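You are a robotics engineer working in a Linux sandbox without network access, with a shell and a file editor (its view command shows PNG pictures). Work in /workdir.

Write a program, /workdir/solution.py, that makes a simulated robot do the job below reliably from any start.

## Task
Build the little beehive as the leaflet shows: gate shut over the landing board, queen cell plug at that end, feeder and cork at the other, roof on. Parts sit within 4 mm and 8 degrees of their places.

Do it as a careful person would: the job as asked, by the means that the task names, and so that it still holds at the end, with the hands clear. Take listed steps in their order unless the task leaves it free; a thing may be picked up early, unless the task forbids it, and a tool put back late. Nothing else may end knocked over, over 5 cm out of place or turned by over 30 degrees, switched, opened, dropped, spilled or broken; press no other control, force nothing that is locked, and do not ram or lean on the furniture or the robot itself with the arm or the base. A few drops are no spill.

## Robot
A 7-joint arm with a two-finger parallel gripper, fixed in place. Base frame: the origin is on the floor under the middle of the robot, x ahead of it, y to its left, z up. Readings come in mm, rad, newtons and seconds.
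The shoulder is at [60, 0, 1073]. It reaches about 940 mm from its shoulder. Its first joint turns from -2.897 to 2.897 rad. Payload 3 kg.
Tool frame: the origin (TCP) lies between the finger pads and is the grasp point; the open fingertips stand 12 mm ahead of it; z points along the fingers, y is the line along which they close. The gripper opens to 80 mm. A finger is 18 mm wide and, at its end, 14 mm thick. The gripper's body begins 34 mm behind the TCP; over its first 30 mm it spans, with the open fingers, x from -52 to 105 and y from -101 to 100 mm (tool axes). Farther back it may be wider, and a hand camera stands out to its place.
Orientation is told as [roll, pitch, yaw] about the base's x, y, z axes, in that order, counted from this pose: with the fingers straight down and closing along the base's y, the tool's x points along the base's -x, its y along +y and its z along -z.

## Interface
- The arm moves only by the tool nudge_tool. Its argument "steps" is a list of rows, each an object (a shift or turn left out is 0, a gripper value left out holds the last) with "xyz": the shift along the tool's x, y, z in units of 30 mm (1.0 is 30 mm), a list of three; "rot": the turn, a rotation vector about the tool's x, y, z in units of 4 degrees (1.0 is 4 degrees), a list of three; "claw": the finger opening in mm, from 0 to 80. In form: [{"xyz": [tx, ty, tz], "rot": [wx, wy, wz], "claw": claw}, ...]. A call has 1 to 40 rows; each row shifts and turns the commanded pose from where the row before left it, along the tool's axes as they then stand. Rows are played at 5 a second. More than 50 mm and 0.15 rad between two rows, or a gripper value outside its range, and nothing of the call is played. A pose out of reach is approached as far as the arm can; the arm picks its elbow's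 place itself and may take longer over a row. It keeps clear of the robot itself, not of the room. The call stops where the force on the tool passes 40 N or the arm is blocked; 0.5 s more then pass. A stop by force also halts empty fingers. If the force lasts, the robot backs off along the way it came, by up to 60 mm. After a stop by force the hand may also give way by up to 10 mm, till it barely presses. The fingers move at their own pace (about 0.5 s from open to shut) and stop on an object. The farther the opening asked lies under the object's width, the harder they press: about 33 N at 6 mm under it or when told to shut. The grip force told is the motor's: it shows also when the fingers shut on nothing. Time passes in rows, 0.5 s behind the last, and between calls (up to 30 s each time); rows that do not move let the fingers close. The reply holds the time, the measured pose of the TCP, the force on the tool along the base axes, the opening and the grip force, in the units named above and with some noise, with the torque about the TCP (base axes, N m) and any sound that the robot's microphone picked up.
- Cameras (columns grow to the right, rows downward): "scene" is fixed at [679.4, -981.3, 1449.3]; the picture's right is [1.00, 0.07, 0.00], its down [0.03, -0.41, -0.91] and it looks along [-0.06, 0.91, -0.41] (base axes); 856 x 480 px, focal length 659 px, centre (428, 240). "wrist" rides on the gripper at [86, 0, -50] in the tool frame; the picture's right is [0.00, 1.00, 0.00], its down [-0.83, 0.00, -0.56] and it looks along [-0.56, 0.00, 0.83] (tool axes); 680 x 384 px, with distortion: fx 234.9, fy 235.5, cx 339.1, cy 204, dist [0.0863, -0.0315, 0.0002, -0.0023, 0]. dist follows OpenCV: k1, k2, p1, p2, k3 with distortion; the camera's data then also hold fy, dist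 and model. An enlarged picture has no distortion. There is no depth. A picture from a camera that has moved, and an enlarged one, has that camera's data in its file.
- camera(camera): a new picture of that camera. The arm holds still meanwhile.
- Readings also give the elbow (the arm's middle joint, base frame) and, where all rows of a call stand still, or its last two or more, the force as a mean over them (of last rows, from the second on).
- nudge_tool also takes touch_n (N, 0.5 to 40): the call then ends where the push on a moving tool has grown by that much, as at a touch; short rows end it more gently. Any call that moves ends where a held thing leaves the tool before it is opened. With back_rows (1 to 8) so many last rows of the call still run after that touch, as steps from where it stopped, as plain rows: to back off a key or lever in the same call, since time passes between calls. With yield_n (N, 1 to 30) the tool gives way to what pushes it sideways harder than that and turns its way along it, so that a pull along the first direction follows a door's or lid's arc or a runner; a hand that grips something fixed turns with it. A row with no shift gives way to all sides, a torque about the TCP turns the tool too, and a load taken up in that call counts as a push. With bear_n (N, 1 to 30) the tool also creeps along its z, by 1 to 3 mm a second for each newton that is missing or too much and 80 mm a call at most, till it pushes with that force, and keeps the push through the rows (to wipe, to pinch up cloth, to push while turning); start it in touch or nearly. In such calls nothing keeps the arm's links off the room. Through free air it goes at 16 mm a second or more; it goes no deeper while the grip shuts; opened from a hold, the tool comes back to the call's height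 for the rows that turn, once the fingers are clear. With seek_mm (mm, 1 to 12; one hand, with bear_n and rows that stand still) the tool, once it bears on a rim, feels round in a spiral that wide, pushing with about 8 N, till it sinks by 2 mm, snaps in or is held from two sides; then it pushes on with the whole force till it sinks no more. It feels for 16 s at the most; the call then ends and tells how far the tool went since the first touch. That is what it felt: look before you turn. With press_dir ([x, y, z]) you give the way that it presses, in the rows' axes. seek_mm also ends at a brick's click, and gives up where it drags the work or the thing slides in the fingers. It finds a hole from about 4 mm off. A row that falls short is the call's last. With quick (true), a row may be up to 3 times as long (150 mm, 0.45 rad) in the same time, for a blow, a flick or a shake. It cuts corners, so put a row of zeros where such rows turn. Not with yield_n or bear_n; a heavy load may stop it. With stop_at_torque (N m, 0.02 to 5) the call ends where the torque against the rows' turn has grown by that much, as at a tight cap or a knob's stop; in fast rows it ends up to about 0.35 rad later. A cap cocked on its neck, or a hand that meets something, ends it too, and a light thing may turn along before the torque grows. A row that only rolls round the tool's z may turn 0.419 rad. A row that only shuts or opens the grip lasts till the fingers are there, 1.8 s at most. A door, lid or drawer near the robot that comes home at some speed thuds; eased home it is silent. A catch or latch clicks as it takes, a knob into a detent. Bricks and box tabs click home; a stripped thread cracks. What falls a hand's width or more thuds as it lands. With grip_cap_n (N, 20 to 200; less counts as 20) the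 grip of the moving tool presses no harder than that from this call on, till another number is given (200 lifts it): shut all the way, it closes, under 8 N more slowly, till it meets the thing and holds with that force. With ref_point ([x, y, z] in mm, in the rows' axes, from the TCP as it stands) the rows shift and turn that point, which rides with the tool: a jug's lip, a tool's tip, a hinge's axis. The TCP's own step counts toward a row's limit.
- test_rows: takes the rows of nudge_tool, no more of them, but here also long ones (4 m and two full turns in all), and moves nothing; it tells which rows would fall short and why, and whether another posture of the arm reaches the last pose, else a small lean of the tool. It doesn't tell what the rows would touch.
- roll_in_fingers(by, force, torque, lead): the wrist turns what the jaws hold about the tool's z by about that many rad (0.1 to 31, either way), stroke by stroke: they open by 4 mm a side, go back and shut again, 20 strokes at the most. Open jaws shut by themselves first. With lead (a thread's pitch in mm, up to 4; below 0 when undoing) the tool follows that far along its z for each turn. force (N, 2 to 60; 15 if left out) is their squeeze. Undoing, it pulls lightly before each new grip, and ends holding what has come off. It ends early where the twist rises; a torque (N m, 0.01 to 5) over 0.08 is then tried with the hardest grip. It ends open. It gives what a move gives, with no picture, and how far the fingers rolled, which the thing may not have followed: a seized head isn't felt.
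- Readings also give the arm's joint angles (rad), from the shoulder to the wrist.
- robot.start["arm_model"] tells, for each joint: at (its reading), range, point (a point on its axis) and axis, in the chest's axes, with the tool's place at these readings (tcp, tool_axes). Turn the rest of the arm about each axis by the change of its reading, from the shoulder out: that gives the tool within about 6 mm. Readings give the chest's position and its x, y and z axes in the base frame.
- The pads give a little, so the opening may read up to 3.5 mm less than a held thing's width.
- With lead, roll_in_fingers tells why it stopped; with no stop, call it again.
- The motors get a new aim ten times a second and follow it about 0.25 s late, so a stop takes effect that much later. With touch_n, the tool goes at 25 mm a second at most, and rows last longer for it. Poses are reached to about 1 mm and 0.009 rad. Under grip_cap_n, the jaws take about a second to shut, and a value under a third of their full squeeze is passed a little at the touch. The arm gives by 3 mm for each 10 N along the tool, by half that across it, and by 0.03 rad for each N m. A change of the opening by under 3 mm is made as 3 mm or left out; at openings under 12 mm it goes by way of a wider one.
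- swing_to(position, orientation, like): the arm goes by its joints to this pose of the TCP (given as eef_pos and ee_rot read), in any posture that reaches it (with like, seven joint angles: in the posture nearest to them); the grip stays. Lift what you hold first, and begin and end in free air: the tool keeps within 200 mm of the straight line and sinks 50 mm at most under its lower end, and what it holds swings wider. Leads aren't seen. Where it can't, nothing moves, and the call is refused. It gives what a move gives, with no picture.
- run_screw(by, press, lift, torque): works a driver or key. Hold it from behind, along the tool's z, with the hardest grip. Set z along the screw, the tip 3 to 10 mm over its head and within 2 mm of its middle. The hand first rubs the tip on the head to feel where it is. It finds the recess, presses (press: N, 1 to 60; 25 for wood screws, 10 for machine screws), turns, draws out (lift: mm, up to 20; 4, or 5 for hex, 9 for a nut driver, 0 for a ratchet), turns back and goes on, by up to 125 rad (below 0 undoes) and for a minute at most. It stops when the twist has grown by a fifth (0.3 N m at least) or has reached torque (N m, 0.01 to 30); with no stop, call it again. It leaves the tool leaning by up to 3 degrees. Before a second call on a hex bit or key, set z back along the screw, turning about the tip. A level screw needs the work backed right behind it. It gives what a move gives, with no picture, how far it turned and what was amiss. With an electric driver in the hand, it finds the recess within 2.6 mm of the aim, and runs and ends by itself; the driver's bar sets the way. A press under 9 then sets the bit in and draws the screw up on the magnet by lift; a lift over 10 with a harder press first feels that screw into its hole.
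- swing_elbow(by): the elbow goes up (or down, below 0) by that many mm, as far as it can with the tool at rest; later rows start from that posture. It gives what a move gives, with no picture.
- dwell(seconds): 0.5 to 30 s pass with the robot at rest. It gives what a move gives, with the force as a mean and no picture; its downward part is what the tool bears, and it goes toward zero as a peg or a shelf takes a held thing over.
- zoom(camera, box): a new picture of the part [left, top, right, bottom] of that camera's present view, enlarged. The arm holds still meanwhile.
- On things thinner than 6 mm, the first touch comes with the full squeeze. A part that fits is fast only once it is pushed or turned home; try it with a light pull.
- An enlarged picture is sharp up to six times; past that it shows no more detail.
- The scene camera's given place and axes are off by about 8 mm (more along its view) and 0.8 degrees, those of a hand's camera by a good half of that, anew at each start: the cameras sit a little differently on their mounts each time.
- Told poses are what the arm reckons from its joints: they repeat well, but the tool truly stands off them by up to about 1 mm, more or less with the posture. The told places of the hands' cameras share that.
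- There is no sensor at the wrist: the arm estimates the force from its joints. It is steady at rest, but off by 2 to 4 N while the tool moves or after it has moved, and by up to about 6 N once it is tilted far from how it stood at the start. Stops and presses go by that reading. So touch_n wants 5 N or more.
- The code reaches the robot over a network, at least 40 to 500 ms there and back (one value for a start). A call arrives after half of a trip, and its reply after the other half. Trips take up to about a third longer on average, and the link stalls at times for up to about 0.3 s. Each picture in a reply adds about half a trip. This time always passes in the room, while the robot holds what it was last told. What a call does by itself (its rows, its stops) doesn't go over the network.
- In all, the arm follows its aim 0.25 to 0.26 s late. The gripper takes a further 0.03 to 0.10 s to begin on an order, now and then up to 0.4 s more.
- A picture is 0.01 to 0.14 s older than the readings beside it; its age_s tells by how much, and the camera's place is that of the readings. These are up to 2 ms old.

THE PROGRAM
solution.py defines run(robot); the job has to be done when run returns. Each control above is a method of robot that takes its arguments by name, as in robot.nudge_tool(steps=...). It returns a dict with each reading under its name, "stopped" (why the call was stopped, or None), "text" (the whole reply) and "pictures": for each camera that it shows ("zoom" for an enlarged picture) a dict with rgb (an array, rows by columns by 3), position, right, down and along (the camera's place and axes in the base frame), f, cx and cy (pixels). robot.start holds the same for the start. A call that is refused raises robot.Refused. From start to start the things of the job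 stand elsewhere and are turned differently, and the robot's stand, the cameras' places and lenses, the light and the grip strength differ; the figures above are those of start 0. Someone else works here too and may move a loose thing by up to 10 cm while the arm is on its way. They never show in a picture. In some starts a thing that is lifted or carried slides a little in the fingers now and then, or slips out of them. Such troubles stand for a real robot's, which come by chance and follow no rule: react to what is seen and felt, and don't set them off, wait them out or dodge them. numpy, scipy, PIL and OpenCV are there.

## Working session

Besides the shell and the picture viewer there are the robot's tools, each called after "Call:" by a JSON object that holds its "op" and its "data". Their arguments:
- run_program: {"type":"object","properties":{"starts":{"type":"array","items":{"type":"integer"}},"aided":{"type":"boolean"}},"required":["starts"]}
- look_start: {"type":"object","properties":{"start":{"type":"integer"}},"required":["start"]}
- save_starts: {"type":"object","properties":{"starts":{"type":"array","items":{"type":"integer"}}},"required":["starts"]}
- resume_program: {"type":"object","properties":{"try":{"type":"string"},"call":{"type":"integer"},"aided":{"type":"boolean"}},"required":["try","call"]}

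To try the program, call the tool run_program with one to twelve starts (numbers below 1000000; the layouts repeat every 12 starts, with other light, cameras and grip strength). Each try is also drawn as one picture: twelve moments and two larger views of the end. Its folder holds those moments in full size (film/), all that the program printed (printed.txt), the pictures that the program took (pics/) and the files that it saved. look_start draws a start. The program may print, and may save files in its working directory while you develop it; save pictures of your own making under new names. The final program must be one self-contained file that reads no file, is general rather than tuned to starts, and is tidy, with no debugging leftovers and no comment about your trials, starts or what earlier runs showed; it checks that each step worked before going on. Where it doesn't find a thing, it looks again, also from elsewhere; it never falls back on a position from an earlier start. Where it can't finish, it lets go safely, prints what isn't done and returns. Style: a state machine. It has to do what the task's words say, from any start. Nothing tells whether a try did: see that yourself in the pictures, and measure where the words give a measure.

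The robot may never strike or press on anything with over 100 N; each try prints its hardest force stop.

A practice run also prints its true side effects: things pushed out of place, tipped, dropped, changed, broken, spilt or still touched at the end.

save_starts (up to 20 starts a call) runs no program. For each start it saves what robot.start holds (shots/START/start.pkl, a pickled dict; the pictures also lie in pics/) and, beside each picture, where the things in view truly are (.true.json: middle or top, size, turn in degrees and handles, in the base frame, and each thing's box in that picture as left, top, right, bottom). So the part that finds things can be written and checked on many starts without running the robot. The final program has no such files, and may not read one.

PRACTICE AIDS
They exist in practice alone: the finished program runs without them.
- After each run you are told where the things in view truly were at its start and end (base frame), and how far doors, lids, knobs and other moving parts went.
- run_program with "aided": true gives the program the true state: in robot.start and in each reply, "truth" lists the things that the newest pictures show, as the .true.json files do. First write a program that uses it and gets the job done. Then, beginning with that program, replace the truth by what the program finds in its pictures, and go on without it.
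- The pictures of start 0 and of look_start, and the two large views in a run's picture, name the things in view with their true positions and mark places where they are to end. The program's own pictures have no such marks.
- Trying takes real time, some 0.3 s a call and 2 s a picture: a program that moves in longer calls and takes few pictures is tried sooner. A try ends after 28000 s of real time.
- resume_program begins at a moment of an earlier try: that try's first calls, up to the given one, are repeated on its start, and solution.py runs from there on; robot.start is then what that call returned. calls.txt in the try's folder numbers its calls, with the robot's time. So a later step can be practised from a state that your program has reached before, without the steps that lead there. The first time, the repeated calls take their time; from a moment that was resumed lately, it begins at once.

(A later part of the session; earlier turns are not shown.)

```bash
cd /workdir && cat src/70_plan.py
```

```text
# ---------------------------------------------------------------- grips and places


@dataclasses.dataclass(eq=False)
class Hold:
    """A way to grip a part: the tool's pose in the part's frame, before and after the fingers shut."""
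    pose: np.ndarray
    width: float
    opening: float
    cost: float = 0.0
    approach: np.ndarray = None

    def __post_init__(self):
        if self.approach is None:
            self.approach = self.pose


def pinches(point, width, opening, yaws=(0, 180), tilt=0, cost=0.0):
    """Grips from above that close along y, or along x for a yaw of 90; the hand leans by the tilt."""
    lean = turn("z", yaws[0]) @ turn("y", tilt) @ turn("z", -yaws[0])
    return [Hold(shift(*point) @ lean @ turn("z", yaw) @ DOWN, width, opening, cost) for yaw in yaws]


def lowest_corner(tilt):
    """How far the fingers' lowest corner lies from the TCP when the hand leans: towards the lean, and down."""
    sin, cos = np.sin(np.radians(abs(tilt))), np.cos(np.radians(tilt))
    return 9 * cos - FINGERTIP * sin, FINGERTIP * cos + 9 * sin


def top_holds(top, depth, width, opening, tilts=(0, -15, 15, -30, 30), offsets=(0,), cost=0.0):
    """Grips on the top edge of an upright part, whose lowest corner is the depth below it."""
    holds = []
    for tilt, offset in itertools.product(tilts, offsets):
        point = offset, 0, top - depth + lowest_corner(tilt)[1]
        holds += pinches(point, width, opening, tilt=tilt, cost=cost + abs(tilt) / 8 + abs(offset) / 12)
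    return holds


def tipping_holds():
    """Grips for a feeder beyond upright reach: the far finger tips it into the leaning hand."""
    holds = []
    for hold, side, (tip, lean) in itertools.product(top_holds(83.8, 22, 20, 80, (0, -15, 15), (0, -30, 30)), SIGNS,
                                                     ((8, 10), (13, 18), (14, 23), (14, 28))):
        tipped = shift(y=9.7 * side) @ turn("x", -tip * side) @ shift(y=-9.7 * side) @ shift(*hold.pose[:3, 3])
        approach = tipped @ turn("x", (tip - lean) * side) @ shift(*-hold.pose[:3, 3]) @ hold.pose
        holds.append(Hold(hold.pose, 20, 80, hold.cost + 4 + lean / 4, approach))
    return holds


def corner_holds(length, height, width):
    """Grips on the faces at a plate's corners, by which it is turned a quarter round in its own plane."""
    holds = []
    for side, end, tilt in itertools.product(SIGNS, SIGNS, (30, 45, 60)):
        point = side * (length / 2 - 9), 0, height / 2 + end * (height / 2 - 9)
        holds += pinches(point, width, width + 16, tilt=side * (90 - end * tilt), cost=8)
    return holds


def ear_holds(length, width):
    """Grips across an ear of a part that lies on its face, by which it is moved or stood on its other end."""
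    holds = []
    for side, face, lean in itertools.product(SIGNS, SIGNS, (4, 18, 30, 45, 58)):
        ahead, depth = lowest_corner(lean)
        point = side * (length / 2 + 2 + 18 * np.cos(np.radians(lean)) - ahead), 0, depth + 1.8 - width / 2
        holds += [Hold(shift(z=80) @ turn("x", 90 * face) @ hold.pose, 8, 22, 8) for hold in pinches(point, 8, 22, tilt=side * lean)]
    return holds


def bar_holds():
    """Grips across the side bar of a frame that lies or leans, by which it is stood upright."""
    holds = []
    for side, face, lean in itertools.product(SIGNS, SIGNS, (30, 45, 58)):
        holds += pinches((52 * side, face * (2.7 + lowest_corner(lean)[1]), 60), 6, 20, ACROSS, face * (90 - lean), 10)
    return holds


def gate_holds():
    """Grips on the knob; across the top, clear of the wall behind the rails; and others for moving it aside."""
    holds = pinches((0, -7.5, 93.5), 20, 36, cost=6)
    for tilt, point in ((0, (-13.2, 88)), (9, (-13.2, 89)), (-15, (-13.5, 88)), (-30, (-15, 87)), (-45, (-19.5, 79)),
                        (-55, (-19.5, 79))):
        holds += pinches((0, *point), 16, 34, ACROSS, tilt, abs(tilt) / 15)
    for tilt in (32, 39, 46, 51):
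        ahead, depth = lowest_corner(tilt)
        holds += pinches((0, -3 - ahead, 83 - 5.5 / np.tan(np.radians(tilt)) + depth), 36, 52, ACROSS, tilt)
    for along, lean in itertools.product((68, 45, 20), (-30, -15, 0, 15, 30, 45)):
        lift = max(2, (1.8 + lowest_corner(lean)[1] - apply(STANCES["gate"], [0, 0, along])[2]) / STANCES["gate"][2, 1])
        holds += pinches((0, lift, along), 36, 52, ACROSS, 77.5 + lean, 1 + lift / 5)
    for (yaws, width), lean in itertools.product(((ACROSS, 16), ((0, 180), 20)), (0, -15, 15, -30, 30)):
        knob_up = pinches((0, 0, 4.3 + lowest_corner(lean)[1]), width, width + 16, yaws, lean, 8)
        holds += [Hold(shift(z=78) @ turn("x", 90) @ hold.pose, width, width + 16, 8) for hold in knob_up]
    return holds


ACROSS, ALL_ROUND = (90, 270), tuple(range(0, 360, 30))


def peg_holds(width):
    """Grips on a peg's head: from above as it stands; aslant as it lies, to stand it up; or just to move it aside."""
    holds = pinches((0, 0, 15), width, width + 14, ALL_ROUND)
    for tilt in (41, 47, 53):
        stem_hidden, stem_in_view = pinches((0, 6.8, 14), width, width + 14, ACROSS, tilt)
        holds += [stem_in_view, dataclasses.replace(stem_hidden, cost=2)]
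    holds += [Hold(turn("z", yaw) @ hold.pose, width, width + 14, hold.cost + 4)
              for hold in top_holds(14, 11.5, width, width, (20, 35)) for yaw in ALL_ROUND]
    holds += pinches((0, 2, -2), width, width + 14, ACROSS, 135, 8)
    for skew, lean in itertools.product((0, -14, 14, -28, 28), (0, 20, 40)):
        ahead, depth = lowest_corner(lean)
        lying = turn("x", -90) @ shift(y=-7) @ turn("z", skew)
        holds += [Hold(lying @ hold.pose, width + abs(skew) / 12, width + 16, 3 + abs(skew) / 7 + lean / 20)
                  for hold in pinches((0, -ahead if lean else 0, depth - 8), width, width, ACROSS, lean)]
    return holds


def odd_holds(part, table):
    """Yields grips that close level on any spot of a part, however it lies, where friction will hold it."""
    shape, random = part.shape, np.random.default_rng(0)
    points = apply(part.pose, np.vstack([shape.skin, shape.points, shape.points]))
    normals = np.vstack([shape.normals, shape.first, shape.second]) @ part.pose[:3, :3].T
    for yaw, lean in itertools.product(np.arange(0, 360, 7.5), (0, -15, 15, -30, 30, -45, 45)):
        for x, y, z in apply(part.pose, random.permutation(shape.points)[:30]):
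            tool = shift(x, y, max(z + 7, table + lowest_corner(lean)[1] + 1.5)) @ turn("z", yaw) @ turn("y", lean) @ DOWN
            local = apply(inv(tool), points)
            between = (abs(local[:, 0]) < 9) & (local[:, 2] > -6) & (local[:, 2] < FINGERTIP - 2) & (abs(local[:, 1]) < 62)
            if not between.any():
                continue
            local, facing = local[between], normals[between] @ tool[:3, 1]
            low, high = local[:, 1].min(), local[:, 1].max()
            left, right = local[(local[:, 1] < low + 1) & (facing < -0.8)], local[(local[:, 1] > high - 1) & (facing > 0.8)]
            if 4 < high - low < 62 and min(len(left), len(right)) > 1:
                skew = np.linalg.norm((left[:, None] - right)[..., ::2], axis=2).min() / (high - low)
                lever = np.linalg.norm((part.middle - tool[:3, 3])[:2])
                if skew < 0.7:
                    yield Hold(inv(part.pose) @ tool @ shift(y=(low + high) / 2), high - low, high - low + 12, 6 * skew + lever / 15)


HOLDS = {
    "side": top_holds(99.8, 14, 11, 30) + top_holds(99.8, 10, 11, 30, (0,), cost=4) + corner_holds(129, 99.8, 11),
    "entrance": top_holds(127.9, 28, 11, 30) + corner_holds(113, 127.9, 11),
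    "blue": top_holds(127.9, 28, 11, 30) + corner_holds(113, 127.9, 11),
    "gate": gate_holds(),
    "frame": top_holds(83.8, 12, 14, 30) + corner_holds(110, 83.8, 14) + ear_holds(110, 14) + bar_holds(),
    "feeder": top_holds(83.8, 13, 20, 40, offsets=(0, -25, 25)) + tipping_holds() + corner_holds(99.4, 83.8, 20) + ear_holds(99.4, 19.4),
    "cover": top_holds(15.8, 10.8, 57, 67, (0, -15, 15), (0, -25, 25, -45, 45)),
    "plug": peg_holds(20) + [Hold(turn("x", -90) @ hold.pose, 42, 56, 8) for hold in pinches((0, 7, 4.5), 42, 56)],
    "cork": peg_holds(21),
    "roof": top_holds(52, 20.5, 16, 40, (0, -12, 12)),
}
GATE_SHELVES = [("cover", (0, 0, 16), (80, 100)), *[("roof", (0, 54 * a, 28), (65, 90, 115)) for a in SIGNS],
                *[("roof", (64 * a, 0, 28), (0,)) for a in SIGNS]]
PLATE_SHELVES = [("wall rack", (0, y, 18), range(0, 180, 30)) for y in (35, 105, 180)]
SYMMETRY = {"entrance": (0,), "gate": (0,), "plug": ALL_ROUND, "cork": ALL_ROUND}


@dataclasses.dataclass(eq=False)
class Berth:
    """Where a part is let go: a pose on its anchor, or in the room if there is none.

    The part is lined up by sight at each of the stops, which are heights over that pose, to within the
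    tolerance.  It then goes down until it rests, or is let go there in the air if it is to drop.
    Above the last stop it may come in at a slant along its y axis.
    """
    anchor: Body
    place: np.ndarray
    stops: tuple
    tolerance: tuple = (0.45, 0.45)
    drop: bool = False
    opening: float = 10.0
    room: float = 1.5
    force: float = 6.0
    seated: float = 4.5
    slant: float = 0.0
    search: tuple = ((0, 0),)
    price: float = 0.0

    @property
    def pose(self):
        return self.anchor.pose @ self.place if self.anchor else self.place

    def over(self, height):
        return raised(self.pose, height) @ shift(y=self.slant * max(0, height - self.stops[-1]))

    def turns(self, yaws):
        return [dataclasses.replace(self, place=self.place @ turn("z", yaw), slant=self.slant * np.cos(np.radians(yaw)))
                for yaw in yaws]


def standoff(tool, distance=70):
    """A pose on the hand's way down to the tool pose."""
    return shift(*distance * unit(UP - tool[:3, 2])) @ tool


def draggable(body):
    """Whether the body lies so that fingertips pressed on its top can draw it over the table."""
    if body.kind in ("roof", "cover"):
        return body.pose[2, 2] > 0.9
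    return body.kind in HOLDS and abs(body.pose[2, 1]) > 0.9


class Planner:
    """Chooses grips that suit both where a part is and where it is to go."""

    def __init__(self, scene):
        self.scene, self.arm = scene, scene.arm
        self.uneven, self.mishaps = [], collections.Counter()

    def strain(self, tool):
        """How awkward the pose is for the arm; infinite if it is out of reach."""
        if tool[2, 2] > -0.4:
            return np.inf
        spare, cramp, roll = self.arm.leeway(tool)
        if spare < 4 or cramp < 0 or roll < 4:
            return np.inf
        return 12 / spare + 15 / (cramp + 4) + 15 / roll + (angle_between(tool[:3, 2], -UP) / 45) ** 2

    def pick_cost(self, part, pose, hold):
        tool = pose @ hold.approach
        cost = self.strain(tool) + hold.cost + 2 * self.mishaps[hold]
        if cost == np.inf or self.strain(standoff(tool)) == np.inf:
            return np.inf
        hand = hand_shape(round(hold.opening))
        if apply(tool, hand.points)[:, 2].min() < self.scene.table + 0.8:
            return np.inf
        room = 25
        for distance in (0, 15, 40, 70):
            room = self.scene.room_for(hand, standoff(tool, distance), [part], room)
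            if room < 2 or separation(hand, standoff(tool, distance), part.shape, pose, 2) < 1:
                return np.inf
        return cost + 8 / room if self.scene.room_for_forearm(tool, [part]) > 5 else np.inf

    def place_cost(self, part, berth, hold):
        tool = berth.pose @ hold.pose
        cost = self.strain(tool) + self.strain(raised(tool, berth.stops[0]))
        if cost == np.inf:
            return np.inf
        hand = hand_shape(round(hold.width + berth.opening))
        if apply(tool, hand.points)[:, 2].min() < self.scene.table + 0.8:
            return np.inf
        room = self.scene.room_for(hand, tool, [part])
        if room < berth.room or self.scene.room_for_forearm(tool, [part]) < 5:
            return np.inf
        return cost + 8 / max(room, 3) + berth.price

    def playable(self, pick, place):
        """Whether the robot itself agrees that it can make the moves."""
        way = [self.arm.aim]
        for tool in (pick, place):
            high = self.arm.within_reach(raised(tool, 120), 6)
            way += self.arm.arc(way[-1], high) + [tool, high]
        return self.arm.can_follow(way[1:])

    def even(self, place):
        """Whether no part has failed to come to rest near the place."""
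        return all(apart(place, spot)[0] > 90 for spot in self.uneven)

    def stages(self, part):
        """Free places where the part can be set down to be gripped anew: in a slot, on a flat thing or on the table."""
        scene, pose = self.scene, self.arm.aim @ part.pose if part.held else part.pose
        if part.kind == "gate" and pose[2, 1] < -0.5:
            for rack, slot, yaw in itertools.product(scene.every("wall rack"), RACKS["wall rack"]["side"], (0, 180)):
                place = rack.pose @ shift(y=slot) @ turn("z", yaw) @ shift(y=-2.8) @ laid("gate", "x", -17)
                if self.even(place):
                    yield Berth(None, place, (30,), (3, 2), force=5, seated=9, search=[(0, y) for y in (0, 4, -4, 8, -8)])
        stances, shelves = [STANCES[part.kind]], GATE_SHELVES if part.kind == "gate" else []
        if part.kind in ON_END and pose[2, 2] < 0.9:
            shelves = PLATE_SHELVES
            stances += [laid(part.kind, "y", ON_END[part.kind] * side) for side in SIGNS]
        if part.kind in ON_END and abs(pose[2, 1]) > 0.5 or part.kind == "gate" and pose[2, 1] < -0.5:
            stances += [laid(part.kind, "x", 90 * np.sign(pose[2, 1]))]
        stances = [shift(*-apply(stance, part.shape.middle)[:2]) @ stance for stance in stances]
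        places = [body.pose @ shift(*spot) @ turn("z", yaw + 180 * half) for kind, spot, yaws in shelves
                  for body in scene.every(kind) for yaw in yaws for half in (0, 1)]
        places += [shift(*spot) @ turn("z", yaw) for spot in scene.free_spots(pose[:3, 3], 26, 52) for yaw in ALL_ROUND]
        for place, stance in itertools.product(places, stances):
            if self.even(place) and self.arm.polar(place)[1] < 790 and scene.room_for(part.shape, raised(place @ stance, 10), [part], 9) > 7:
                yield Berth(None, place @ stance, (25,), tolerance=(1.5, 1.5), opening=14, room=1.2, force=5)

    def direct(self, part, picks, berths):
        """The ways from the picks straight to the berths, the best first."""
        ways = [(cost + self.place_cost(part, berth, hold), hold, berth) for hold, cost in picks for berth in berths]
        return sorted((way for way in ways if way[0] < np.inf), key=lambda way: way[0])

    def staged(self, part, picks, berths, depth=3):
        """The ways from the picks to stages from where the berths, or else such stages, can be served."""
        onward = {}
        for cost, hold, _ in self.direct(part, [(hold, 0) for hold in HOLDS[part.kind] if hold.approach is hold.pose], berths):
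            onward.setdefault(hold, cost)
        ways, useful = [], {}
        for stage in self.stages(part) if picks else ():
            stage.price = min([cost + self.pick_cost(part, stage.pose, hold) for hold, cost in onward.items()] + [np.inf])
            if stage.price < np.inf:
                useful.setdefault(tuple(stage.pose[2, :3].round(1)), []).append(stage)
                ways += self.direct(part, picks[:12], [stage])[:1]
            if len(ways) >= 12:
                break
        if useful and not ways and depth > 1:
            best = [stage for alike in useful.values() for stage in sorted(alike, key=lambda stage: stage.price)[:12]]
            return self.staged(part, picks, best, depth - 1)
        return sorted(ways, key=lambda way: way[0])

    def picks(self, part, holds):
        """The holds by which the part can be taken as it lies, each with its cost, the best first."""
        picks = [(hold, self.pick_cost(part, part.pose, hold)) for hold in holds]
        return sorted((pick for pick in picks if pick[1] < np.inf), key=lambda pick: pick[1])

    def first_playable(self, part, ways):
        return next(((hold, berth) for _, hold, berth in ways[:6]
                     if self.playable(part.pose @ hold.approach, berth.pose @ hold.pose)), None)

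    def route(self, part, berths):
        """The grip and the berth or stage for the part's next move, or None."""
        picks = self.picks(part, HOLDS[part.kind])
        way = self.first_playable(part, self.direct(part, [pick for pick in picks if pick[0].approach is pick[0].pose], berths))
        if way or not picks or part.kind == "roof":
            return way
        return self.first_playable(part, self.staged(part, picks, berths))

    def rescue(self, part):
        """Any grip that lifts an awkwardly lying part out, and bare table to drop it on in a handier way; or None."""
        scene, usual, choices = self.scene, STANCES[part.kind], []
        for (hold, cost), lean in itertools.product(self.picks(part, odd_holds(part, scene.table)), (0, -25, 25, -45, 45)):
            tilted = turn("y", lean) @ DOWN @ inv(hold.pose)
            amiss = np.linalg.norm((tilted - usual)[2, 2 if part.kind in PEGS else 0:3])
            foot = apply(tilted, part.shape.points)[:, 2].min()
            fall = max(0, foot + 2 - apply(turn("y", lean) @ DOWN, hand_shape(80).points)[:, 2].min())
            if fall < 15:
                tilted = shift(*-apply(tilted, part.shape.middle)[:2], fall - foot) @ tilted
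                choices.append((cost + 12 * amiss + abs(lean) / 30 + fall / 5, hold, tilted))
        spots = [spot for spot in scene.free_spots(scene.middle, 30, 120)
                 if 500 < np.hypot(*(spot - self.arm.shoulder)[:2]) < 750 and np.linalg.norm((spot - part.middle)[:2]) > 50]
        for cost, hold, tilted in sorted(choices, key=lambda choice: choice[0])[:40]:
            places = [shift(*spot) @ turn("z", yaw) @ tilted for spot in spots[:8] for yaw in ALL_ROUND]
            rooms = [scene.room_for(part.shape, place, [part], 40) for place in places]
            berths = [Berth(None, place, (30,), (3, 3), drop=True, force=5, seated=20, price=-room / 4)
                      for place, room in zip(places, rooms) if room > 8 and self.even(place)]
            way = self.first_playable(part, self.direct(part, [(hold, cost)], berths)[:2])
            if way:
                return way
        return None

    def way_out(self, tool):
        """The level shift, mostly none, that takes the gripped part out from under things before it is lifted."""
        def room(offset):
            steps = [offset / 2 + 2 * UP] + [offset + height * UP for height in (2, 8, 16, 25, 35)]
            return min(self.scene.room_for(shape, pose, limit=0) for step in steps for shape, pose in self.scene.carried(shift(*step) @ tool))

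        offsets = [np.zeros(3)] + [length * turn("z", yaw)[:3, 0] for length in (15, 30) for yaw in range(0, 360, 30)]
        return offsets[0] if room(offsets[0]) > -2.5 else max(offsets, key=lambda offset: room(offset) - np.linalg.norm(offset) / 15)

    def refuge(self, part, width, home):
        """Where the held part can be set down as it is now gripped: where it came from or on a stage; else None."""
        hold = Hold(inv(part.pose), width, width)
        return next((berth for berth in itertools.chain([home], self.stages(part))
                     if self.even(berth.pose) and self.place_cost(part, berth, hold) < np.inf), None)

    def room_to_slide(self, part, offset):
        """The room round the part if it is shifted so; none if that is farther from the robot or towards the table's edge."""
        scene, middle = self.scene, part.middle + offset
        farthest = max(np.hypot(*(part.middle - self.arm.shoulder)[:2]) + 6, 760)
        if np.hypot(*(middle - self.arm.shoulder)[:2]) > farthest:
            return -np.inf
        if scene.depth_in_kit(middle) < min(scene.depth_in_kit(part.middle) - 1, -30):
            return -np.inf
        return scene.room_for(part.shape, shift(*offset) @ part.pose, [part], 8)

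    def slides(self, part, berths, step=10.0):
        """First strokes of free ways over the table to where the part can be gripped, the best first; a peg rolls."""
        axes, holds = step * levelled(part.pose)[:3, :2], HOLDS[part.kind]
        room = functools.lru_cache(None)(lambda cell: self.room_to_slide(part, axes @ cell))
        if part.kind in ("roof", "cover"):
            holds = {hold for _, hold, _ in self.direct(part, [(hold, 0) for hold in holds], berths)}

        def first_stroke(path):
            least = min(map(room, path)) - 1
            return axes @ next(cell for cell in path[::-1] if cell == path[1] or all(
                room(tuple(spot)) > least for spot in np.linspace((0, 0), cell, 12)))

        queue, seen, found = [(0.0, [(0, 0)])], set(), []
        while queue and queue[0][0] < min([450] + [25 * total for total, _ in found]):
            length, path = heapq.heappop(queue)
            if path[-1] in seen:
                continue
            seen.add(path[-1])
            cost = min([self.pick_cost(part, shift(*axes @ path[-1]) @ part.pose, hold) for hold in holds] + [np.inf])
            if cost < np.inf and length:
                found.append((cost + length / 25, path))
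            for move in itertools.product((-1, 0, 1), (0,) if part.kind in PEGS else (-1, 0, 1)):
                cell = path[-1][0] + move[0], path[-1][1] + move[1]
                if cell not in seen and room(cell) > min(room((0, 0)), 0) - 1:
                    heapq.heappush(queue, (length + step * np.hypot(*move) + 3 * (8 - room(cell)), path + [cell]))
        return [first_stroke(path) for _, path in sorted(found)[:6]]

    def dragging(self, part, stroke):
        """The part, where the shut fingertips are to press on its top and how far to draw it from there; or None."""
        upward = part.shape.normals @ part.pose[2, :3]
        upward = upward > upward.max() - 0.05
        levels = np.round((part.shape.skin * part.shape.normals).sum(1), 1)
        level = max(set(levels[upward]), key=lambda value: (levels[upward] == value).sum() + value)
        spots = apply(part.pose, part.shape.skin[upward & (levels == level)])
        middle, inward = spots.mean(0), unit((self.arm.shoulder - part.middle) * (1, 1, 0))
        if part.kind in PEGS:
            middle = apply(part.pose, 7 * UP) + 10 * UP - 6 * unit(stroke)
        spans = ((spots - middle) @ inward).max(), ((spots - middle) @ unit(stroke)).max()
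        leans = [(lean, 0) for lean in range(0, 50, 5)] + list(itertools.product((8, 15, 28), range(30, 360, 30)))
        corners = np.array([(9 * a, 14.4 * b, FINGERTIP) for a in SIGNS for b in SIGNS])
        options = []
        for ahead in (spans[0] - 50, spans[0] - 30) if part.kind == "roof" else (0,):
            point = middle + ahead * inward
            way = unit(stroke) * min(np.linalg.norm(stroke) * 1.15, max(32, 1.6 * (spans[1] - ahead)))
            for (lean, side), roll in itertools.product(leans, range(-90, 181, 15)):
                tool = turn("z", heading(-inward) + side) @ turn("y", -lean) @ turn("z", roll - side) @ DOWN
                tips = apply(tool, corners)
                edge = tips[tips[:, 2] < np.sort(tips[:, 2])[1] + 0.1]
                if part.kind in PEGS and np.ptp(edge @ unit(stroke)) < 20:
                    continue
                tool = shift(*point - (*edge.mean(0)[:2], edge[:, 2].min())) @ tool
                strain = max(self.strain(tool), self.strain(shift(*way) @ tool), self.strain(standoff(tool, 40)))
                options.append((strain + abs(roll) / 400 + lean / 15 + ahead / 40, tool, way))
        for strain, tool, way in sorted(options, key=lambda option: option[0]):
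            if strain < np.inf and all(self.scene.room_for(hand_shape(0), pose, [part], 5) > 4
                                       for pose in (tool, shift(*way) @ tool, standoff(tool, 40))):
                return part, tool, way
        return None

    def pulls(self, part, berths):
        """Yields bodies to drag, each with a stroke: the part itself, to move or topple it, then neighbours in the way."""
        scene = self.scene
        if draggable(part):
            yield from ((part, stroke) for stroke in self.slides(part, berths))
        elif part.kind == "gate" and abs(part.pose[2, 0]) > 0.4:
            strokes = [30 * side * unit(part.pose[:3, 1] * (1, 1, 0)) for side in (-1, 1)]
            yield from ((part, stroke) for stroke in strokes if min(self.room_to_slide(part, stroke * k) for k in (0.4, 0.8)) > 0)
        neighbours = [body for body in scene.besides(part, *scene.one("hive").riders)
                      if draggable(body) and separation(part.shape, part.pose, body.shape, body.pose, 60) < 60]
        for body in sorted(neighbours, key=lambda body: -body.shape.radius):
            scene.bodies.remove(body)
            helps = self.route(part, berths) or (draggable(part) and self.slides(part, berths))
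            scene.bodies.append(body)
            strokes = [length * turn("z", yaw)[:3, 0] for length in (55, 30) for yaw in range(0, 360, 20)] if helps else []
            least = min(self.room_to_slide(body, np.zeros(3)), 3) - 1
            gains = [(separation(part.shape, part.pose, body.shape, shift(*stroke) @ body.pose, 120), k)
                     for k, stroke in enumerate(strokes)
                     if all(self.room_to_slide(body, stroke * share) > least for share in (0.25, 0.5, 0.75, 1))]
            now = separation(part.shape, part.pose, body.shape, body.pose, 120)
            yield from ((body, strokes[k]) for gap, k in sorted(gains, reverse=True)[:4] if gap > now + 8)

    def pull(self, part, berths):
        """The first of those drags that the hand can make, or None."""
        return next(filter(None, itertools.starmap(self.dragging, self.pulls(part, berths))), None)
```

```bash
cd /workdir && head -c 28000 src/80_build.py
```

```text
# ---------------------------------------------------------------- the leaflet's steps


@dataclasses.dataclass
class Step:
    """A part and its place: on the hive, between its side walls, or on an earlier step's part.

    Where the fingers have no room at that place, the part is let go a little aside.
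    """
    name: str
    kind: str
    on: str
    place: np.ndarray
    berth: dict
    aside: np.ndarray = dataclasses.field(default_factory=shift)


WALL = dict(stops=(148, 132), tolerance=(0.55, 0.55))
HUNG = dict(stops=(110, 15), opening=3.4, room=-1.5, force=5)
LOOSE = dict(tolerance=(0.7, 0.7), opening=4.4, room=-0.5, force=5)
PEG = dict(stops=(50, 14), tolerance=(0.25, 0.25), force=8, seated=6.5)
STEPS = [
    Step("first side wall", "side", "hive", shift(66, 0, FLOOR_TOP) @ turn("z", 90), WALL),
    Step("second side wall", "side", "hive", shift(-66, 0, FLOOR_TOP) @ turn("z", 90), WALL),
    Step("entrance wall", "entrance", "hive", shift(0, -74, FLOOR_TOP), WALL),
    Step("blue wall", "blue", "hive", shift(0, 74, FLOOR_TOP), WALL),
    Step("gate", "gate", "entrance wall", shift(y=-8.65), dict(tolerance=(0.4, 1.2), drop=True, room=0.5, force=5, slant=-0.14),
         shift(0, -1.2, 85) @ turn("x", 3.7) @ shift(z=-85)),
    Step("first frame", "frame", "walls", shift(0, -45, 38), dict(LOOSE, stops=(100, 8)), shift(0, 14.5, 10)),
    Step("second frame", "frame", "walls", shift(0, -15, 38), HUNG),
    Step("third frame", "frame", "walls", shift(0, 15, 38), HUNG),
    Step("feeder", "feeder", "walls", shift(0, 45, 38), dict(LOOSE, stops=(95, 8), drop=True, slant=0.08), shift(0, -11, 17.5)),
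    Step("first cover", "cover", "walls", shift(0, -29.9, 116), dict(LOOSE, stops=(55, 8), drop=True), shift(0, 17, 4.5)),
    Step("second cover", "cover", "walls", shift(0, 29.3, 116), dict(LOOSE, stops=(40, 8), drop=True),
         shift(0, 0.6, 23) @ turn("x", 14)),
    Step("queen cell plug", "plug", "first cover", shift(z=16), PEG),
    Step("cork", "cork", "second cover", shift(z=16), PEG),
    Step("roof", "roof", "hive", shift(z=131), dict(stops=(45,), tolerance=(0.8, 0.8))),
]

# How parts are apt to come to rest short of their places.
HITCHES = {
    "gate": [shift(z=height) for height in (10, 20, 30, 40)],
    "first frame": [shift(0, 14.5, 10)],
    "feeder": [shift(0, -11, 10)],
    "first cover": [shift(y=17)],
    "second cover": [shift(0, y + 28 * side, 8) @ turn("x", -18 * side) @ shift(0, -28 * side, -8) for y, side in ((-4, 1), (3, -1))],
    "queen cell plug": [shift(z=height) for height in (4, 9)],
    "cork": [shift(z=height) for height in (4, 9)],
}

IN_HAND = spread(1.0, 0.35, 1.0, 0.35, 1.2, 0.35)
SLID_IN_HAND = spread(6, 0.4, 6, 0.4, 8, 0.4)
SEARCH_PATTERN = [(0, 0), (0.7, 0), (-0.7, 0), (0, 0.7), (0, -0.7), (1.3, 0), (-1.3, 0), (0, 1.3), (0, -1.3)]
MOST_SETBACKS, MOST_MOVES = 8, 18


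def misplacement(body, pose, goal):
    """How far the body's middle is from where the goal has it, and by how many degrees it is turned."""
    offset = apply(inv(goal) @ pose, body.shape.middle) - body.shape.middle
    if SYMMETRY.get(body.kind) is ALL_ROUND:
        return offset, angle_between(pose[:3, 2], goal[:3, 2])
    return offset, min(apart(pose, goal @ turn("z", yaw))[1] for yaw in SYMMETRY.get(body.kind, (0, 180)))


class Builder:
    """The state machine.  Each state is a method that returns the next one."""

    def __init__(self, robot):
        self.scene = Scene(robot)
        self.arm, self.planner = self.scene.arm, Planner(self.scene)
        self.built = {}
        self.step = self.part = self.hold = self.grip = self.home = self.berth = self.pull = self.once_released = None
        self.hand_views, self.trouble = [], ""
        self.setbacks = self.moves = 0

    def run(self, state=None):
        state = state or self.survey
        while state:
            try:
                log("STATE", state.__name__, self.step and self.step.name)
                state = state()
            except (Setback, self.arm.robot.Refused) as trouble:
                log("SETBACK", trouble)
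                self.setbacks += 1
                self.trouble = str(trouble)
                state = self.recover if self.setbacks <= MOST_SETBACKS + 3 else self.give_up

    # -- where things belong

    @property
    def hive(self):
        return self.scene.one("hive")

    def seat(self, step):
        """The body that the step's part goes onto, and the part's pose in that body's frame."""
        if step.on == "walls":
            first, second = (apply(inv(self.hive.pose) @ self.built[name].pose, 95 * UP)
                             for name in ("first side wall", "second side wall"))
            return self.hive, shift(*(first + second)[:2] / 2) @ turn("z", heading(first - second)) @ step.place
        return self.built.get(step.on, self.hive), step.place

    def berths(self):
        """Where the part may be let go.  The gate's foot is led along its wall into the rails, where it slides home."""
        step, part = self.step, self.part
        anchor, place = self.seat(step)
        upright = (part.pose[2, 2] > 0.9) if not part.held else (abs(part.pose[2, 2]) > 0.93)
        if part.kind == "gate":
            place = inv(self.hive.pose) @ anchor.pose @ place @ step.aside
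            return [Berth(self.hive, raised(place, height), (135 - height, 61 - height), price=height, **step.berth)
                    for height in (45, 46.3, 47.5)]
        if part.kind in PEGS and not upright:
            return Berth(anchor, raised(place, 4.5), (45, 24), (0.35, 0.35), drop=True, opening=6, room=1).turns(range(0, 360, 15))
        return Berth(anchor, place @ step.aside, **step.berth).turns(SYMMETRY.get(part.kind, (0, 180)))

    # -- states

    def survey(self):
        self.scene.survey()
        return self.choose

    def choose(self):
        """Takes the leaflet's next step and the nearest loose part for it."""
        checkpoint(self)
        self.step = next((step for step in STEPS if step.name not in self.built), None)
        self.part, self.setbacks, self.moves = None, 0, 0
        self.planner.mishaps.clear()
        return self.locate if self.step else self.finish

    def locate(self):
        """Makes sure that a part for the step is known; one that may lie in many ways gets a close look."""
        scene, kind = self.scene, self.step.kind
        if self.part is None:
            loose = [body for body in scene.every(kind) if body not in self.built.values()]
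            if not loose:
                scene.take_stock(scene.sweep(turned=-6 if self.setbacks % 2 else 4))
                raise Setback(f"the {self.step.name} was not in sight")
            self.part = min(loose, key=self.effort)
        if kind in ("gate", *PEGS):
            self.sight(self.part, scene.views_of(self.part, None, 200, 35))
        if kind in PEGS and self.part.pose[2, 2] < -0.9:
            self.part.pose = min((self.part.pose @ turn("z", yaw) for yaw in ALL_ROUND),
                                 key=lambda pose: min(self.planner.pick_cost(self.part, pose, hold) for hold in HOLDS[kind]))
        return self.plan

    def effort(self, body):
        """Orders loose parts of one kind: first those that can be gripped, then the upright, then the nearer."""
        blocked = all(self.planner.pick_cost(body, body.pose, hold) == np.inf for hold in HOLDS[body.kind])
        return blocked, body.pose[2, 2] < 0.9, np.linalg.norm(body.middle - self.arm.shoulder)

    def plan(self):
        """Chooses the part's next move: a usual grip if there is one, else a drag or a rescue."""
        planner, part = self.planner, self.part
        self.count_move()
        route = planner.route(part, self.berths())
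        if route:
            self.once_released = self.check if route[1].anchor else self.locate
        else:
            self.pull = planner.pull(part, self.berths())
            if part.kind in PEGS or not (self.pull or part.kind in WALLS):
                route, self.once_released = planner.rescue(part), self.recover
                log("  RESCUE", route and route[0].width)
        if route:
            self.hold, self.berth = route
            log("  route hold", six(self.hold.approach), "tool polar", self.arm.polar(self.part.pose @ self.hold.approach),
                "berth", self.berth.anchor and self.berth.anchor.kind, self.arm.polar(self.berth.pose @ self.hold.pose))
            return self.grasp
        if not self.pull:
            raise Setback(f"there is no grip on the {self.step.name}")
        return self.drag

    def count_move(self):
        self.moves += 1
        if self.moves > MOST_MOVES:
            raise Setback(f"the {self.step.name} does not get to its place")

    def sight(self, body, views, distance=3, angle=3):
        """Fits a resting body to new pictures, as it rested before or as it may have tilted."""
        before, lean = body.pose, LEANS.get(body.kind, 0.1)
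        if body.kind not in RACKED:
            body.put(self.scene.rested(body))
        fit_either(body, views, self.scene.bodies, spread(distance, distance, 0.4, *[min(lean, 0.7)] * 2, angle),
                   spread(distance, distance, 2.5, *[max(lean, 2)] * 2, angle), 0.18)
        merit = merit_of(body, views, self.scene.bodies)
        log("  sight", body.kind, round(merit, 2), six(inv(before) @ body.pose))
        overlay(views[-1], self.scene.bodies, "sight_" + body.kind)
        if merit < (FOUND - 0.12 if body.kind in PEGS and len(views) == 1 else FOUND):
            body.put(before)
            body.lost = True
            raise Setback(f"the {body.kind} is not where it was")
        sunk = self.scene.table - apply(body.pose, body.shape.points)[:, 2].min()
        if body.kind in PEGS and body.pose[2, 2] > 0.98:
            sunk = self.scene.rested(body)[2, 3] - body.pose[2, 3]
        body.put(raised(body.pose, max(0, sunk)))

    def grasp(self):
        """Looks at the part once more from just above it, grips it and lifts it."""
        scene, arm, part, hold = self.scene, self.arm, self.part, self.hold
        arm.fingers(hold.opening)
        scene.travel(standoff(part.pose @ hold.approach))
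        for _ in range(3):
            before = part.pose
            self.sight(part, [scene.shoot(part)])
            if max(apart(before, part.pose)) < 3:
                break
            if self.planner.pick_cost(part, part.pose, hold) == np.inf:
                return self.plan
            arm.go(standoff(part.pose @ hold.approach), rest=1)
        tool = part.pose @ hold.approach
        arm.go(standoff(tool, 28))
        if not arm.feel(tool, 8, 25):
            arm.move(standoff(tool))
            self.planner.mishaps[hold] += 1
            raise Setback(f"the fingers met something at the {self.step.name}")
        arm.fingers(0)
        log("  gap", arm.gap)
        if not -4.5 < arm.gap - hold.width < 2.5:
            arm.fingers(hold.opening)
            arm.move(standoff(tool))
            self.planner.mishaps[hold] += 1
            raise Setback(f"the fingers missed the {self.step.name}")
        if part in self.hive.riders:
            self.hive.riders.remove(part)
        else:
            self.home = Berth(None, part.pose, (35,), (0.7, 0.7), opening=hold.opening - hold.width, room=1, force=5)
        self.grip = part.pose = inv(hold.pose)
        self.hand_views = []
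        part.held = True
        aside = self.planner.way_out(tool)
        if aside.any():
            log("  way out", aside)
            arm.feel(shift(*aside + 2 * UP) @ tool, 8)
        arm.go(raised(arm.aim, 35), speed=60)
        return self.carry

    def still_held(self):
        if self.arm.gap < max(self.hold.width - 6, 1.5):
            self.part.pose, self.part.held = self.arm.pose @ self.part.pose, False
            raise Setback(f"the {self.step.name} slipped out of the fingers")

    def tool_for(self, height, offset=(0, 0)):
        return self.berth.over(height) @ shift(*offset) @ inv(self.part.pose)

    def carry(self):
        """Takes the part over its berth; it comes down to the hive only if that is still in its place."""
        scene, tool = self.scene, self.tool_for(self.berth.stops[0])
        self.still_held()
        if self.berth.anchor and self.part.kind != "roof":
            scene.travel(self.arm.within_reach(scene.lifted(tool, CRUISE - 6), 4))
            self.still_held()
            scene.confirm(self.hive, [scene.shoot(self.hive)])
        scene.travel(self.tool_for(self.berth.stops[0]))
        return self.insert

    def sight_in_hand(self, view):
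        """Fits the held part to the picture, as it was gripped or as it may have slid since."""
        part, bodies = self.part, self.scene.bodies
        part.pose = self.grip
        if fit_either(part, [view], bodies, IN_HAND, SLID_IN_HAND):
            log("  SLID")
            self.grip, self.hand_views = part.pose, []
        self.hand_views = self.hand_views[:2] + [view]
        settle({part: IN_HAND}, self.hand_views, bodies)
        return edge_share(part, [view], bodies)

    def line_up(self, height, offset):
        """Brings the held part over its berth, by pictures that show both."""
        scene, part, berth = self.scene, self.part, self.berth
        for share in (1, 0.8, 0.6, 0.6, 0.6):
            goal = blend(self.arm.aim, self.tool_for(height, offset), share)
            guard = dict(touch_n=15) if goal[2, 3] < self.arm.aim[2, 3] - 10 else {}
            self.arm.go(goal, speed=25 if guard else 90, rest=1, **guard)
            self.still_held()
            mouth = Body(part.kind, raised(berth.pose, berth.stops[-1] - 10))
            view = scene.shoot(part, mouth, margin=30)
            last = height == berth.stops[-1]
            merit = 0 if last and berth.anchor and part.kind == "gate" else self.sight_in_hand(view)
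            moved, seen = np.zeros(6), 0
            if berth.anchor and part.kind != "roof" and view.pose[2, 3] > berth.pose[2, 3] + 15:
                start = berth.anchor.pose
                seen = fit(berth.anchor, [view], scene.bodies, on_table(1.5, 0.7))
                moved = six(inv(start) @ berth.anchor.pose)
            error = inv(self.tool_for(height, offset) @ part.pose) @ view.tool @ part.pose
            points = part.shape.points[part.shape.points[:, 2] < part.shape.low[2] + 5] if berth.anchor else part.shape.points
            miss = abs(apply(error, points) - points)[:, :2].max(0)
            log("  line", round(height), "miss", miss, six(error), "merit %.2f" % merit, "grip", six(part.pose @ self.hold.pose), "anchor %.2f" % seen, moved[[0, 1, 5]])
            overlay(view, scene.bodies, "line_" + part.kind)
            if (miss < np.minimum(np.multiply(berth.tolerance, 1 if last else 4), 2)).all():
                return

    def insert(self):
        """Lines the part up and feels its way down; where it catches, tries again a little to the side."""
        arm, berth = self.arm, self.berth
        for height in berth.stops[:-1]:
            self.line_up(height, (0, 0))
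        for offset in SEARCH_PATTERN if berth.anchor else berth.search:
            self.line_up(berth.stops[-1], offset)
            start = arm.aim
            end = raised(start, self.tool_for(0 if berth.drop else -3)[2, 3] - start[2, 3])
            for force in (berth.force, berth.force + 5):
                arm.feel(end, force, 25)
                self.still_held()
                height = arm.pose[2, 3] - self.tool_for(0)[2, 3]
                log("  down", offset, "height %.1f" % height, arm.force)
                if height < berth.seated:
                    return self.release
                if height > berth.stops[-1] - 8:
                    break
            arm.go(start, speed=60)
        if berth.anchor:
            self.planner.mishaps[self.hold] += 1
        else:
            self.planner.uneven.append(berth.pose)
        raise Setback(f"the {self.step.name} does not go in")

    def release(self):
        arm, part, berth = self.arm, self.part, self.berth
        arm.fingers(self.hold.width + berth.opening)
        part.pose, part.held = berth.pose, False
        if berth.anchor:
            self.hive.riders.append(part)
        arm.go(raised(arm.aim, 25), speed=50)
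        arm.go(self.arm.within_reach(raised(arm.aim, 45), 4), rest=1)
        return self.once_released

    def measure(self):
        """Looks at the part on the hive from two sides; tells how far it is from its place."""
        scene, part = self.scene, self.part
        released = inv(self.hive.pose) @ part.pose
        anchor, place = self.seat(self.step)
        part.pose = anchor.pose @ place
        small = part.shape.radius < 40
        views = scene.views_of(part, None, 200 if small else 240, 75 if small else 55, 8)
        scene.confirm(self.hive, views)
        anchor, place = self.seat(self.step)
        goal, results = anchor.pose @ place, []
        for guess in (goal, self.hive.pose @ released, *(goal @ hitch for hitch in HITCHES.get(self.step.name, ()))):
            part.pose = guess
            fit_either(part, views, scene.bodies, spread(1.5, 1.5, 1.5, 0.3, 0.3, 1), spread(2, 2, 3, 3, 3, 2))
            results.append((merit_of(part, views, scene.bodies) + 0.03 * (guess is goal), part.pose))
        merit, part.pose = max(results, key=lambda result: result[0])
        offset, angle = misplacement(part, part.pose, goal)
        log("  measure", np.round([m for m, _ in results], 2), offset, round(angle, 1))
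        for k, view in enumerate(views):
            overlay(view, scene.bodies, "check%d_%s" % (k, part.kind))
        if merit < 0.5:
            self.hive.riders.remove(part)
            raise Setback(f"the {self.step.name} is not at its place")
        return offset, angle

    def check(self):
        """Accepts the step, or chooses how to set the part right."""
        offset, angle = self.measure()
        leeway = 1.25 if self.moves > 2 else 1
        if np.linalg.norm([*offset[:2], max(offset[2], 0)]) < 2.9 * leeway and angle < 5 * leeway:
            self.built[self.step.name] = self.part
            return self.choose
        self.count_move()
        if self.step.on == "walls" and np.linalg.norm(offset) < 30:
            return self.centre if abs(offset[0]) > max(2, *abs(offset[1:])) and self.part.kind != "cover" else self.shove
        if np.linalg.norm(offset[:2]) < 4 and angle < 8 and self.part.kind in ("gate", *PEGS):
            return self.press
        return self.locate

    def push(self, goal, start, end, tips, opening):
        """Lowers the fingertips to the height at the start and pushes on to the end, both in the goal's frame."""
        scene, arm = self.scene, self.arm
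        spots = start, end, end + 4 * unit(start - end)
        tools = [[goal @ shift(*spot, tips + FINGERTIP) @ turn("z", yaw) @ DOWN for spot in spots] for yaw in ACROSS]
        start, end, back = min(tools, key=lambda poses: self.planner.strain(poses[0]))
        arm.fingers(opening)
        scene.travel(raised(start, 50))
        scene.confirm(self.hive, [scene.shoot(self.hive)])
        arm.go(raised(start, 22))
        if arm.feel(start, 6, 25):
            arm.feel(end, 10, 12)
            log("  shoved", arm.force, six(inv(end) @ arm.pose))
            arm.move(back, speed=30)
        arm.go(raised(arm.aim, 60))
        return self.check

    def shove(self):
        """Pushes a part along the side walls, with the sides of the open fingers, until it is home."""
        part, (anchor, place) = self.part, self.seat(self.step)
        relative = inv(anchor.pose @ place) @ part.pose
        points, way = apply(relative, part.shape.cloud), -np.sign(apply(relative, part.shape.middle)[1])
        tips = (135.5 if self.step.name == "second cover" else 126) - place[2, 3]
        points = points[(points[:, 2] > tips) & (abs(points[:, 0]) < 45)]
        if not len(points):
            return self.locate
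        start, end = (points[:, 1] * way).min() - 13, (part.shape.points[:, 1] * way).min() - 8.3
        return self.push(anchor.pose @ place, np.array([0, way * start]), np.array([0, way * end]), tips, 44)

    def centre(self):
        """Pushes a hanging part, by the ear that sticks out of the side wall, to the hive's middle."""
        anchor, place = self.seat(self.step)
        offset = apply(inv(anchor.pose @ place) @ self.part.pose, self.part.shape.middle)[0]
        end = np.array([np.sign(offset) * 86.0, 0])
        return self.push(anchor.pose @ place, end + (offset + 4 * np.sign(offset), 0), end, 76, 0)

    def press(self):
        """Presses a part home with the shut fingers."""
        scene, arm, part = self.scene, self.arm, self.part
        anchor, place = self.seat(self.step)
        point, end = (apply(pose, [0, -11 if part.kind == "gate" else 0, part.shape.high[2]]) for pose in (part.pose, anchor.pose @ place))
        yaws = ACROSS if part.kind == "gate" else ALL_ROUND
        tools = [shift(*point + FINGERTIP * UP) @ turn("z", heading(self.hive.pose[:3, 0]) + yaw) @ DOWN for yaw in yaws]
        tool = min(tools, key=lambda pose: self.planner.strain(pose) - scene.room_for(hand_shape(0), raised(pose, -8), [part]) / 5)
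        arm.fingers(0)
        scene.travel(raised(tool, 45))
        arm.go(raised(tool, 6))
        arm.feel(raised(tool, end[2] - point[2] - 12), 10 if part.kind == "gate" else min(15 + 8 * self.moves, 39), 15)
        log("  pressed", arm.force, six(inv(tool) @ arm.pose))
        arm.go(raised(tool, 60))
        return self.check

    def drag(self):
        """Draws the part, if it is out of reach or hemmed in, or else a neighbour over the table by its top."""
        scene, arm, (part, tool, stroke) = self.scene, self.arm, self.pull
        log("  drag", part.kind, arm.polar(tool), stroke)
        arm.fingers(0)
        scene.travel(standoff(tool, 40))
        before = part.pose
        self.sight(part, [scene.shoot(part)])
        if max(apart(before, part.pose)) > 8:
            return self.plan
        arm.go(raised(tool, 8))
        arm.feel(raised(tool, -10), 6, 15)
        down, touched = (inv(arm.aim)[:3, :3] @ -UP).tolist(), arm.pose
        arm.follow([arm.aim] * 4 + divide(arm.aim, [shift(*stroke) @ arm.aim], 6), bear_n=7 if part.kind in PEGS else 10, press_dir=down)
        arm.aim, stroke = arm.pose, (arm.pose - touched)[:3, 3] * (1, 1, 0)
        arm.move(raised(arm.aim, 20))
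        arm.move(standoff(arm.aim, 50))
        start = part.pose
        part.pose = shift(*stroke * (0.5 if part.kind in PEGS else 0.85)) @ part.pose
        self.sight(part, scene.views_of(part, (0,), 240, 40), 10, 5)
        log("  dragged", (part.pose - start)[:3, 3], six(inv(start) @ part.pose)[3:])
        return self.plan

    def recover(self):
        """Sets a held part down, gets the hand clear and finds the hive and the part anew."""
        scene, arm, part = self.scene, self.arm, self.part
        if scene.load:
            self.still_held()
            arm.move(arm.within_reach(scene.lifted(arm.aim, CRUISE), 4), speed=60)
            self.berth, self.once_released = self.planner.refuge(part, self.hold.width, self.home), self.recover
            if not self.berth:
                raise Setback(f"there is no place to set the {self.step.name} down")
            return self.carry
        arm.move(arm.within_reach(scene.lifted(arm.aim, CRUISE), 4), speed=100)
        if self.setbacks > MOST_SETBACKS:
            return self.give_up
        if abs(arm.joints[2]) > 1:
            arm.move(scene.lifted(arm.aim, CRUISE + 170))
            arm.untwine()
        if not self.step:
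            return self.survey
        if fit(self.hive, scene.views_of(self.hive, (0,), 300), scene.bodies, on_table(3, 1.5)) < STILL_THERE:
            scene.refind(self.hive)
        if part in self.hive.riders:
            return self.check
        for body in [body for body in scene.bodies if body.lost] or [part] * bool(part):
            scene.refind(body)
            log("  refound", body.kind, body.middle.round(), "up", body.pose[2, :3])
        self.part = None
        return self.locate

    def finish(self):
        self.arm.move(self.arm.within_reach(self.scene.lifted(self.arm.aim, CRUISE + 80)))
        print("The hive is built.")

    def give_up(self):
        """Lets go of a held part where it first touches below, and tells what is not done."""
        scene, arm = self.scene, self.arm
        with contextlib.suppress(arm.robot.Refused):
            if scene.load:
                arm.feel(raised(arm.aim, -scene.lowest(arm.aim) - 3), 5, 25)
                arm.fingers(self.hold.width + 8)
            arm.move(raised(arm.aim, 100), speed=60)
        print("Not done:", ", ".join(step.name for step in STEPS if step.name not in self.built), "-", self.trouble)


def run(robot):
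    Builder(robot).run()
```

```bash
cd /workdir && tail -c +28001 src/80_build.py; cat dev/devtail.py; cat dryall lgs
```

```text
# ---- dev instrumentation
import pickle as _pk, time as _time, os as _os
from PIL import Image as _Im
_LOG=open('log.txt','w');_T0=_time.time();_N=[0]
np.set_printoptions(precision=2,suppress=True,linewidth=200)
def log(*a):
    print('[%d %ds]'%(_N[0],_time.time()-_T0),*a,file=_LOG,flush=True)
class _Spy:
    def __init__(s,r): s.r=r;s.start=r.start;s.Refused=r.Refused;s.truth=r.start.get('truth')
    def __getattr__(s,n):
        f=getattr(s.r,n)
        def g(**k):
            _N[0]+=1;rep=f(**k)
            if rep.get('truth'): s.truth=rep['truth']
            if rep.get('stopped'): log('  stop:',rep['stopped'],np.round(rep['ft_force'],1))
            if n=='nudge_tool' and ('short' in rep['text'] or DEV.get('verbose')): log('  text:',rep['text'][:300].replace(chr(10),' | '))
            return rep
        return g
def six(T):
    u=untwist(T);return np.r_[u[:3],np.degrees(u[3:])]
def overlay(view,bodies,name,k=2):
    im=cv2.resize(np.clip(view.image,0,255).astype('u1'),None,fx=k,fy=k,interpolation=cv2.INTER_CUBIC)
    for b in bodies:
        if b.kind in('rack',): continue
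        for u in Outline(b,view,bodies).spots(): cv2.circle(im,(int((u[0]+.5)*k),int((u[1]+.5)*k)),1,(255,0,255) if b.held else (0,255,255),-1)
    _Im.fromarray(im).save('v%03d_%s.jpg'%(_N[0],name),quality=88)
def checkpoint(b):
    sc=b.scene;c=sc.camera;ix=sc.bodies.index
    _pk.dump(dict(bodies=[(x.kind,x.pose,[ix(r) for r in x.riders]) for x in sc.bodies],built={k:ix(v) for k,v in b.built.items()},table=sc.table,bearing=sc.bearing,outposts=sc.outposts,ground=sc.ground,
        error=c.error,seat=c.seat,tone=c.table_tone,lens={k:(v if k!='rgb' else np.zeros(v.shape,'u1')) for k,v in c.lens.items()},shoulder=b.arm.shoulder),open('ck%d.pkl'%(_N[0]+_BASE[0]),'wb'))
    log('CHECKPOINT',_N[0]+_BASE[0],len(b.built),'table %.1f'%sc.table)
_BASE=[0]
def restore(robot,path):
    d=_pk.load(open(path,'rb'));_BASE[0]=int(path.split('ck')[-1][:-4])
    rep=robot.dwell(seconds=.5);st=dict(robot.start);st.update(rep)
    st['pictures']=dict(wrist=d['lens'],scene=dict(position=[0,0,2000.],along=[.1,0,-1.]));st['arm_model']=dict(point=[d['shoulder']-st['chest position']]);robot.start=st
    b=Builder(robot);sc=b.scene;c=sc.camera
    sc.bodies=[Body(k if k!='rack' else 'cork',p if k!='rack' else shift(z=-999)) for k,p,_ in d['bodies']]
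    for x,(_,_,r) in zip(sc.bodies,d['bodies']): x.riders=[sc.bodies[i] for i in r]
    b.built={k:sc.bodies[i] for k,i in d['built'].items()};sc.table=d['table'];sc.bearing=d['bearing'];sc.outposts=d['outposts'];sc.ground=d.get('ground',cv2.convexHull(np.float32(sc.outposts)))
    sc.bodies=[x for x in sc.bodies if x.pose[2,3]>0]
    c.error,c.seat,c.table_tone=d['error'],d['seat'],d['tone'];c.seats=[0]*20
    return b
def run(robot):
    robot=_Spy(robot)
    global MOST_SETBACKS
    MOST_SETBACKS=DEV.get('setbacks',MOST_SETBACKS)
    if DEV.get('steps'): del STEPS[DEV['steps']:]
    if DEV.get('ck'): b=restore(robot,DEV['ck']);b.run(b.choose)
    else: Builder(robot).run()
#!/bin/sh
cd /workdir; export OMP_NUM_THREADS=1
(for n in 00 02 04 06 08 10; do python3 dev/dry.py dev/L2/ck10$n.pkl > /tmp/dry$n.txt 2>&1; done) &
for n in 01 03 05 07 09 11; do python3 dev/dry.py dev/L2/ck10$n.pkl > /tmp/dry$n.txt 2>&1; done; wait
for n in 00 01 02 03 04 05 06 07 08 09 10 11; do printf "$n:$(grep -c . /tmp/dry$n.txt) $(grep -E 'NO DRAG|MISSING|Error' /tmp/dry$n.txt) $(tail -1 /tmp/dry$n.txt | cut -c1-4) | "; done
#!/bin/sh
# ./lgs RUN 'pattern' [lines] : log from the first line that matches
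n=$(grep -n "$2" runs/$1*/log.txt | head -1 | cut -d: -f1)
tail -n +$n runs/$1*/log.txt | grep -v -e elbow -e "  off " -e "as was asked" -e "STATE \(locate\|plan\|carry\|release\|choose\|insert\)" | sed -e 's/ \+/ /g' -e 's/\[ /[/g' | cut -c1-${W:-175} | head -${3:-40}
```

```bash
cd /workdir && grep -H "measure" runs/029*/log.txt | python3 -c "
import sys,re,numpy as np
for l in sys.stdin:
    m=re.findall(r'\[([^\]]*)\]',l)
    off=np.array(m[-1].split(),float)
    n=np.linalg.norm([off[0],off[1],max(off[2],0)])
    if 2.2<n<4.5: print(l.strip()[:150], round(n,2))
"; ls runs/029_start97 | grep -v jpg | head -30; ./mk "dict()"; (./dryall)
```

```text
runs/029_start104/log.txt:[252 650s]   stop: stopped in row 3: the held thing left the tool; the commanded pose is now the measured one [-0.1 -1.5  1. 2.27
calls.txt
ck121.pkl
ck151.pkl
ck206.pkl
ck247.pkl
ck279.pkl
ck307.pkl
ck352.pkl
ck392.pkl
ck44.pkl
ck445.pkl
ck499.pkl
ck539.pkl
ck584.pkl
ck69.pkl
ck95.pkl
film
film.png
log.txt
pics
printed.txt
solution.py
2494 solution.py
00:11  roof | 01:11  roof | 02:12  roof | 03:11  roof | 04:12  roof | 05:12  roof | 06:10  roof | 07:12  roof | 08:12  roof | 09:14  roof | 10:14  roof | 11:14  roof | Traceback (most recent call last):
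  File "<string>", line 5, in <module>
    off=np.array(m[-1].split(),float)
ValueError: could not convert string to float: '650s'
```

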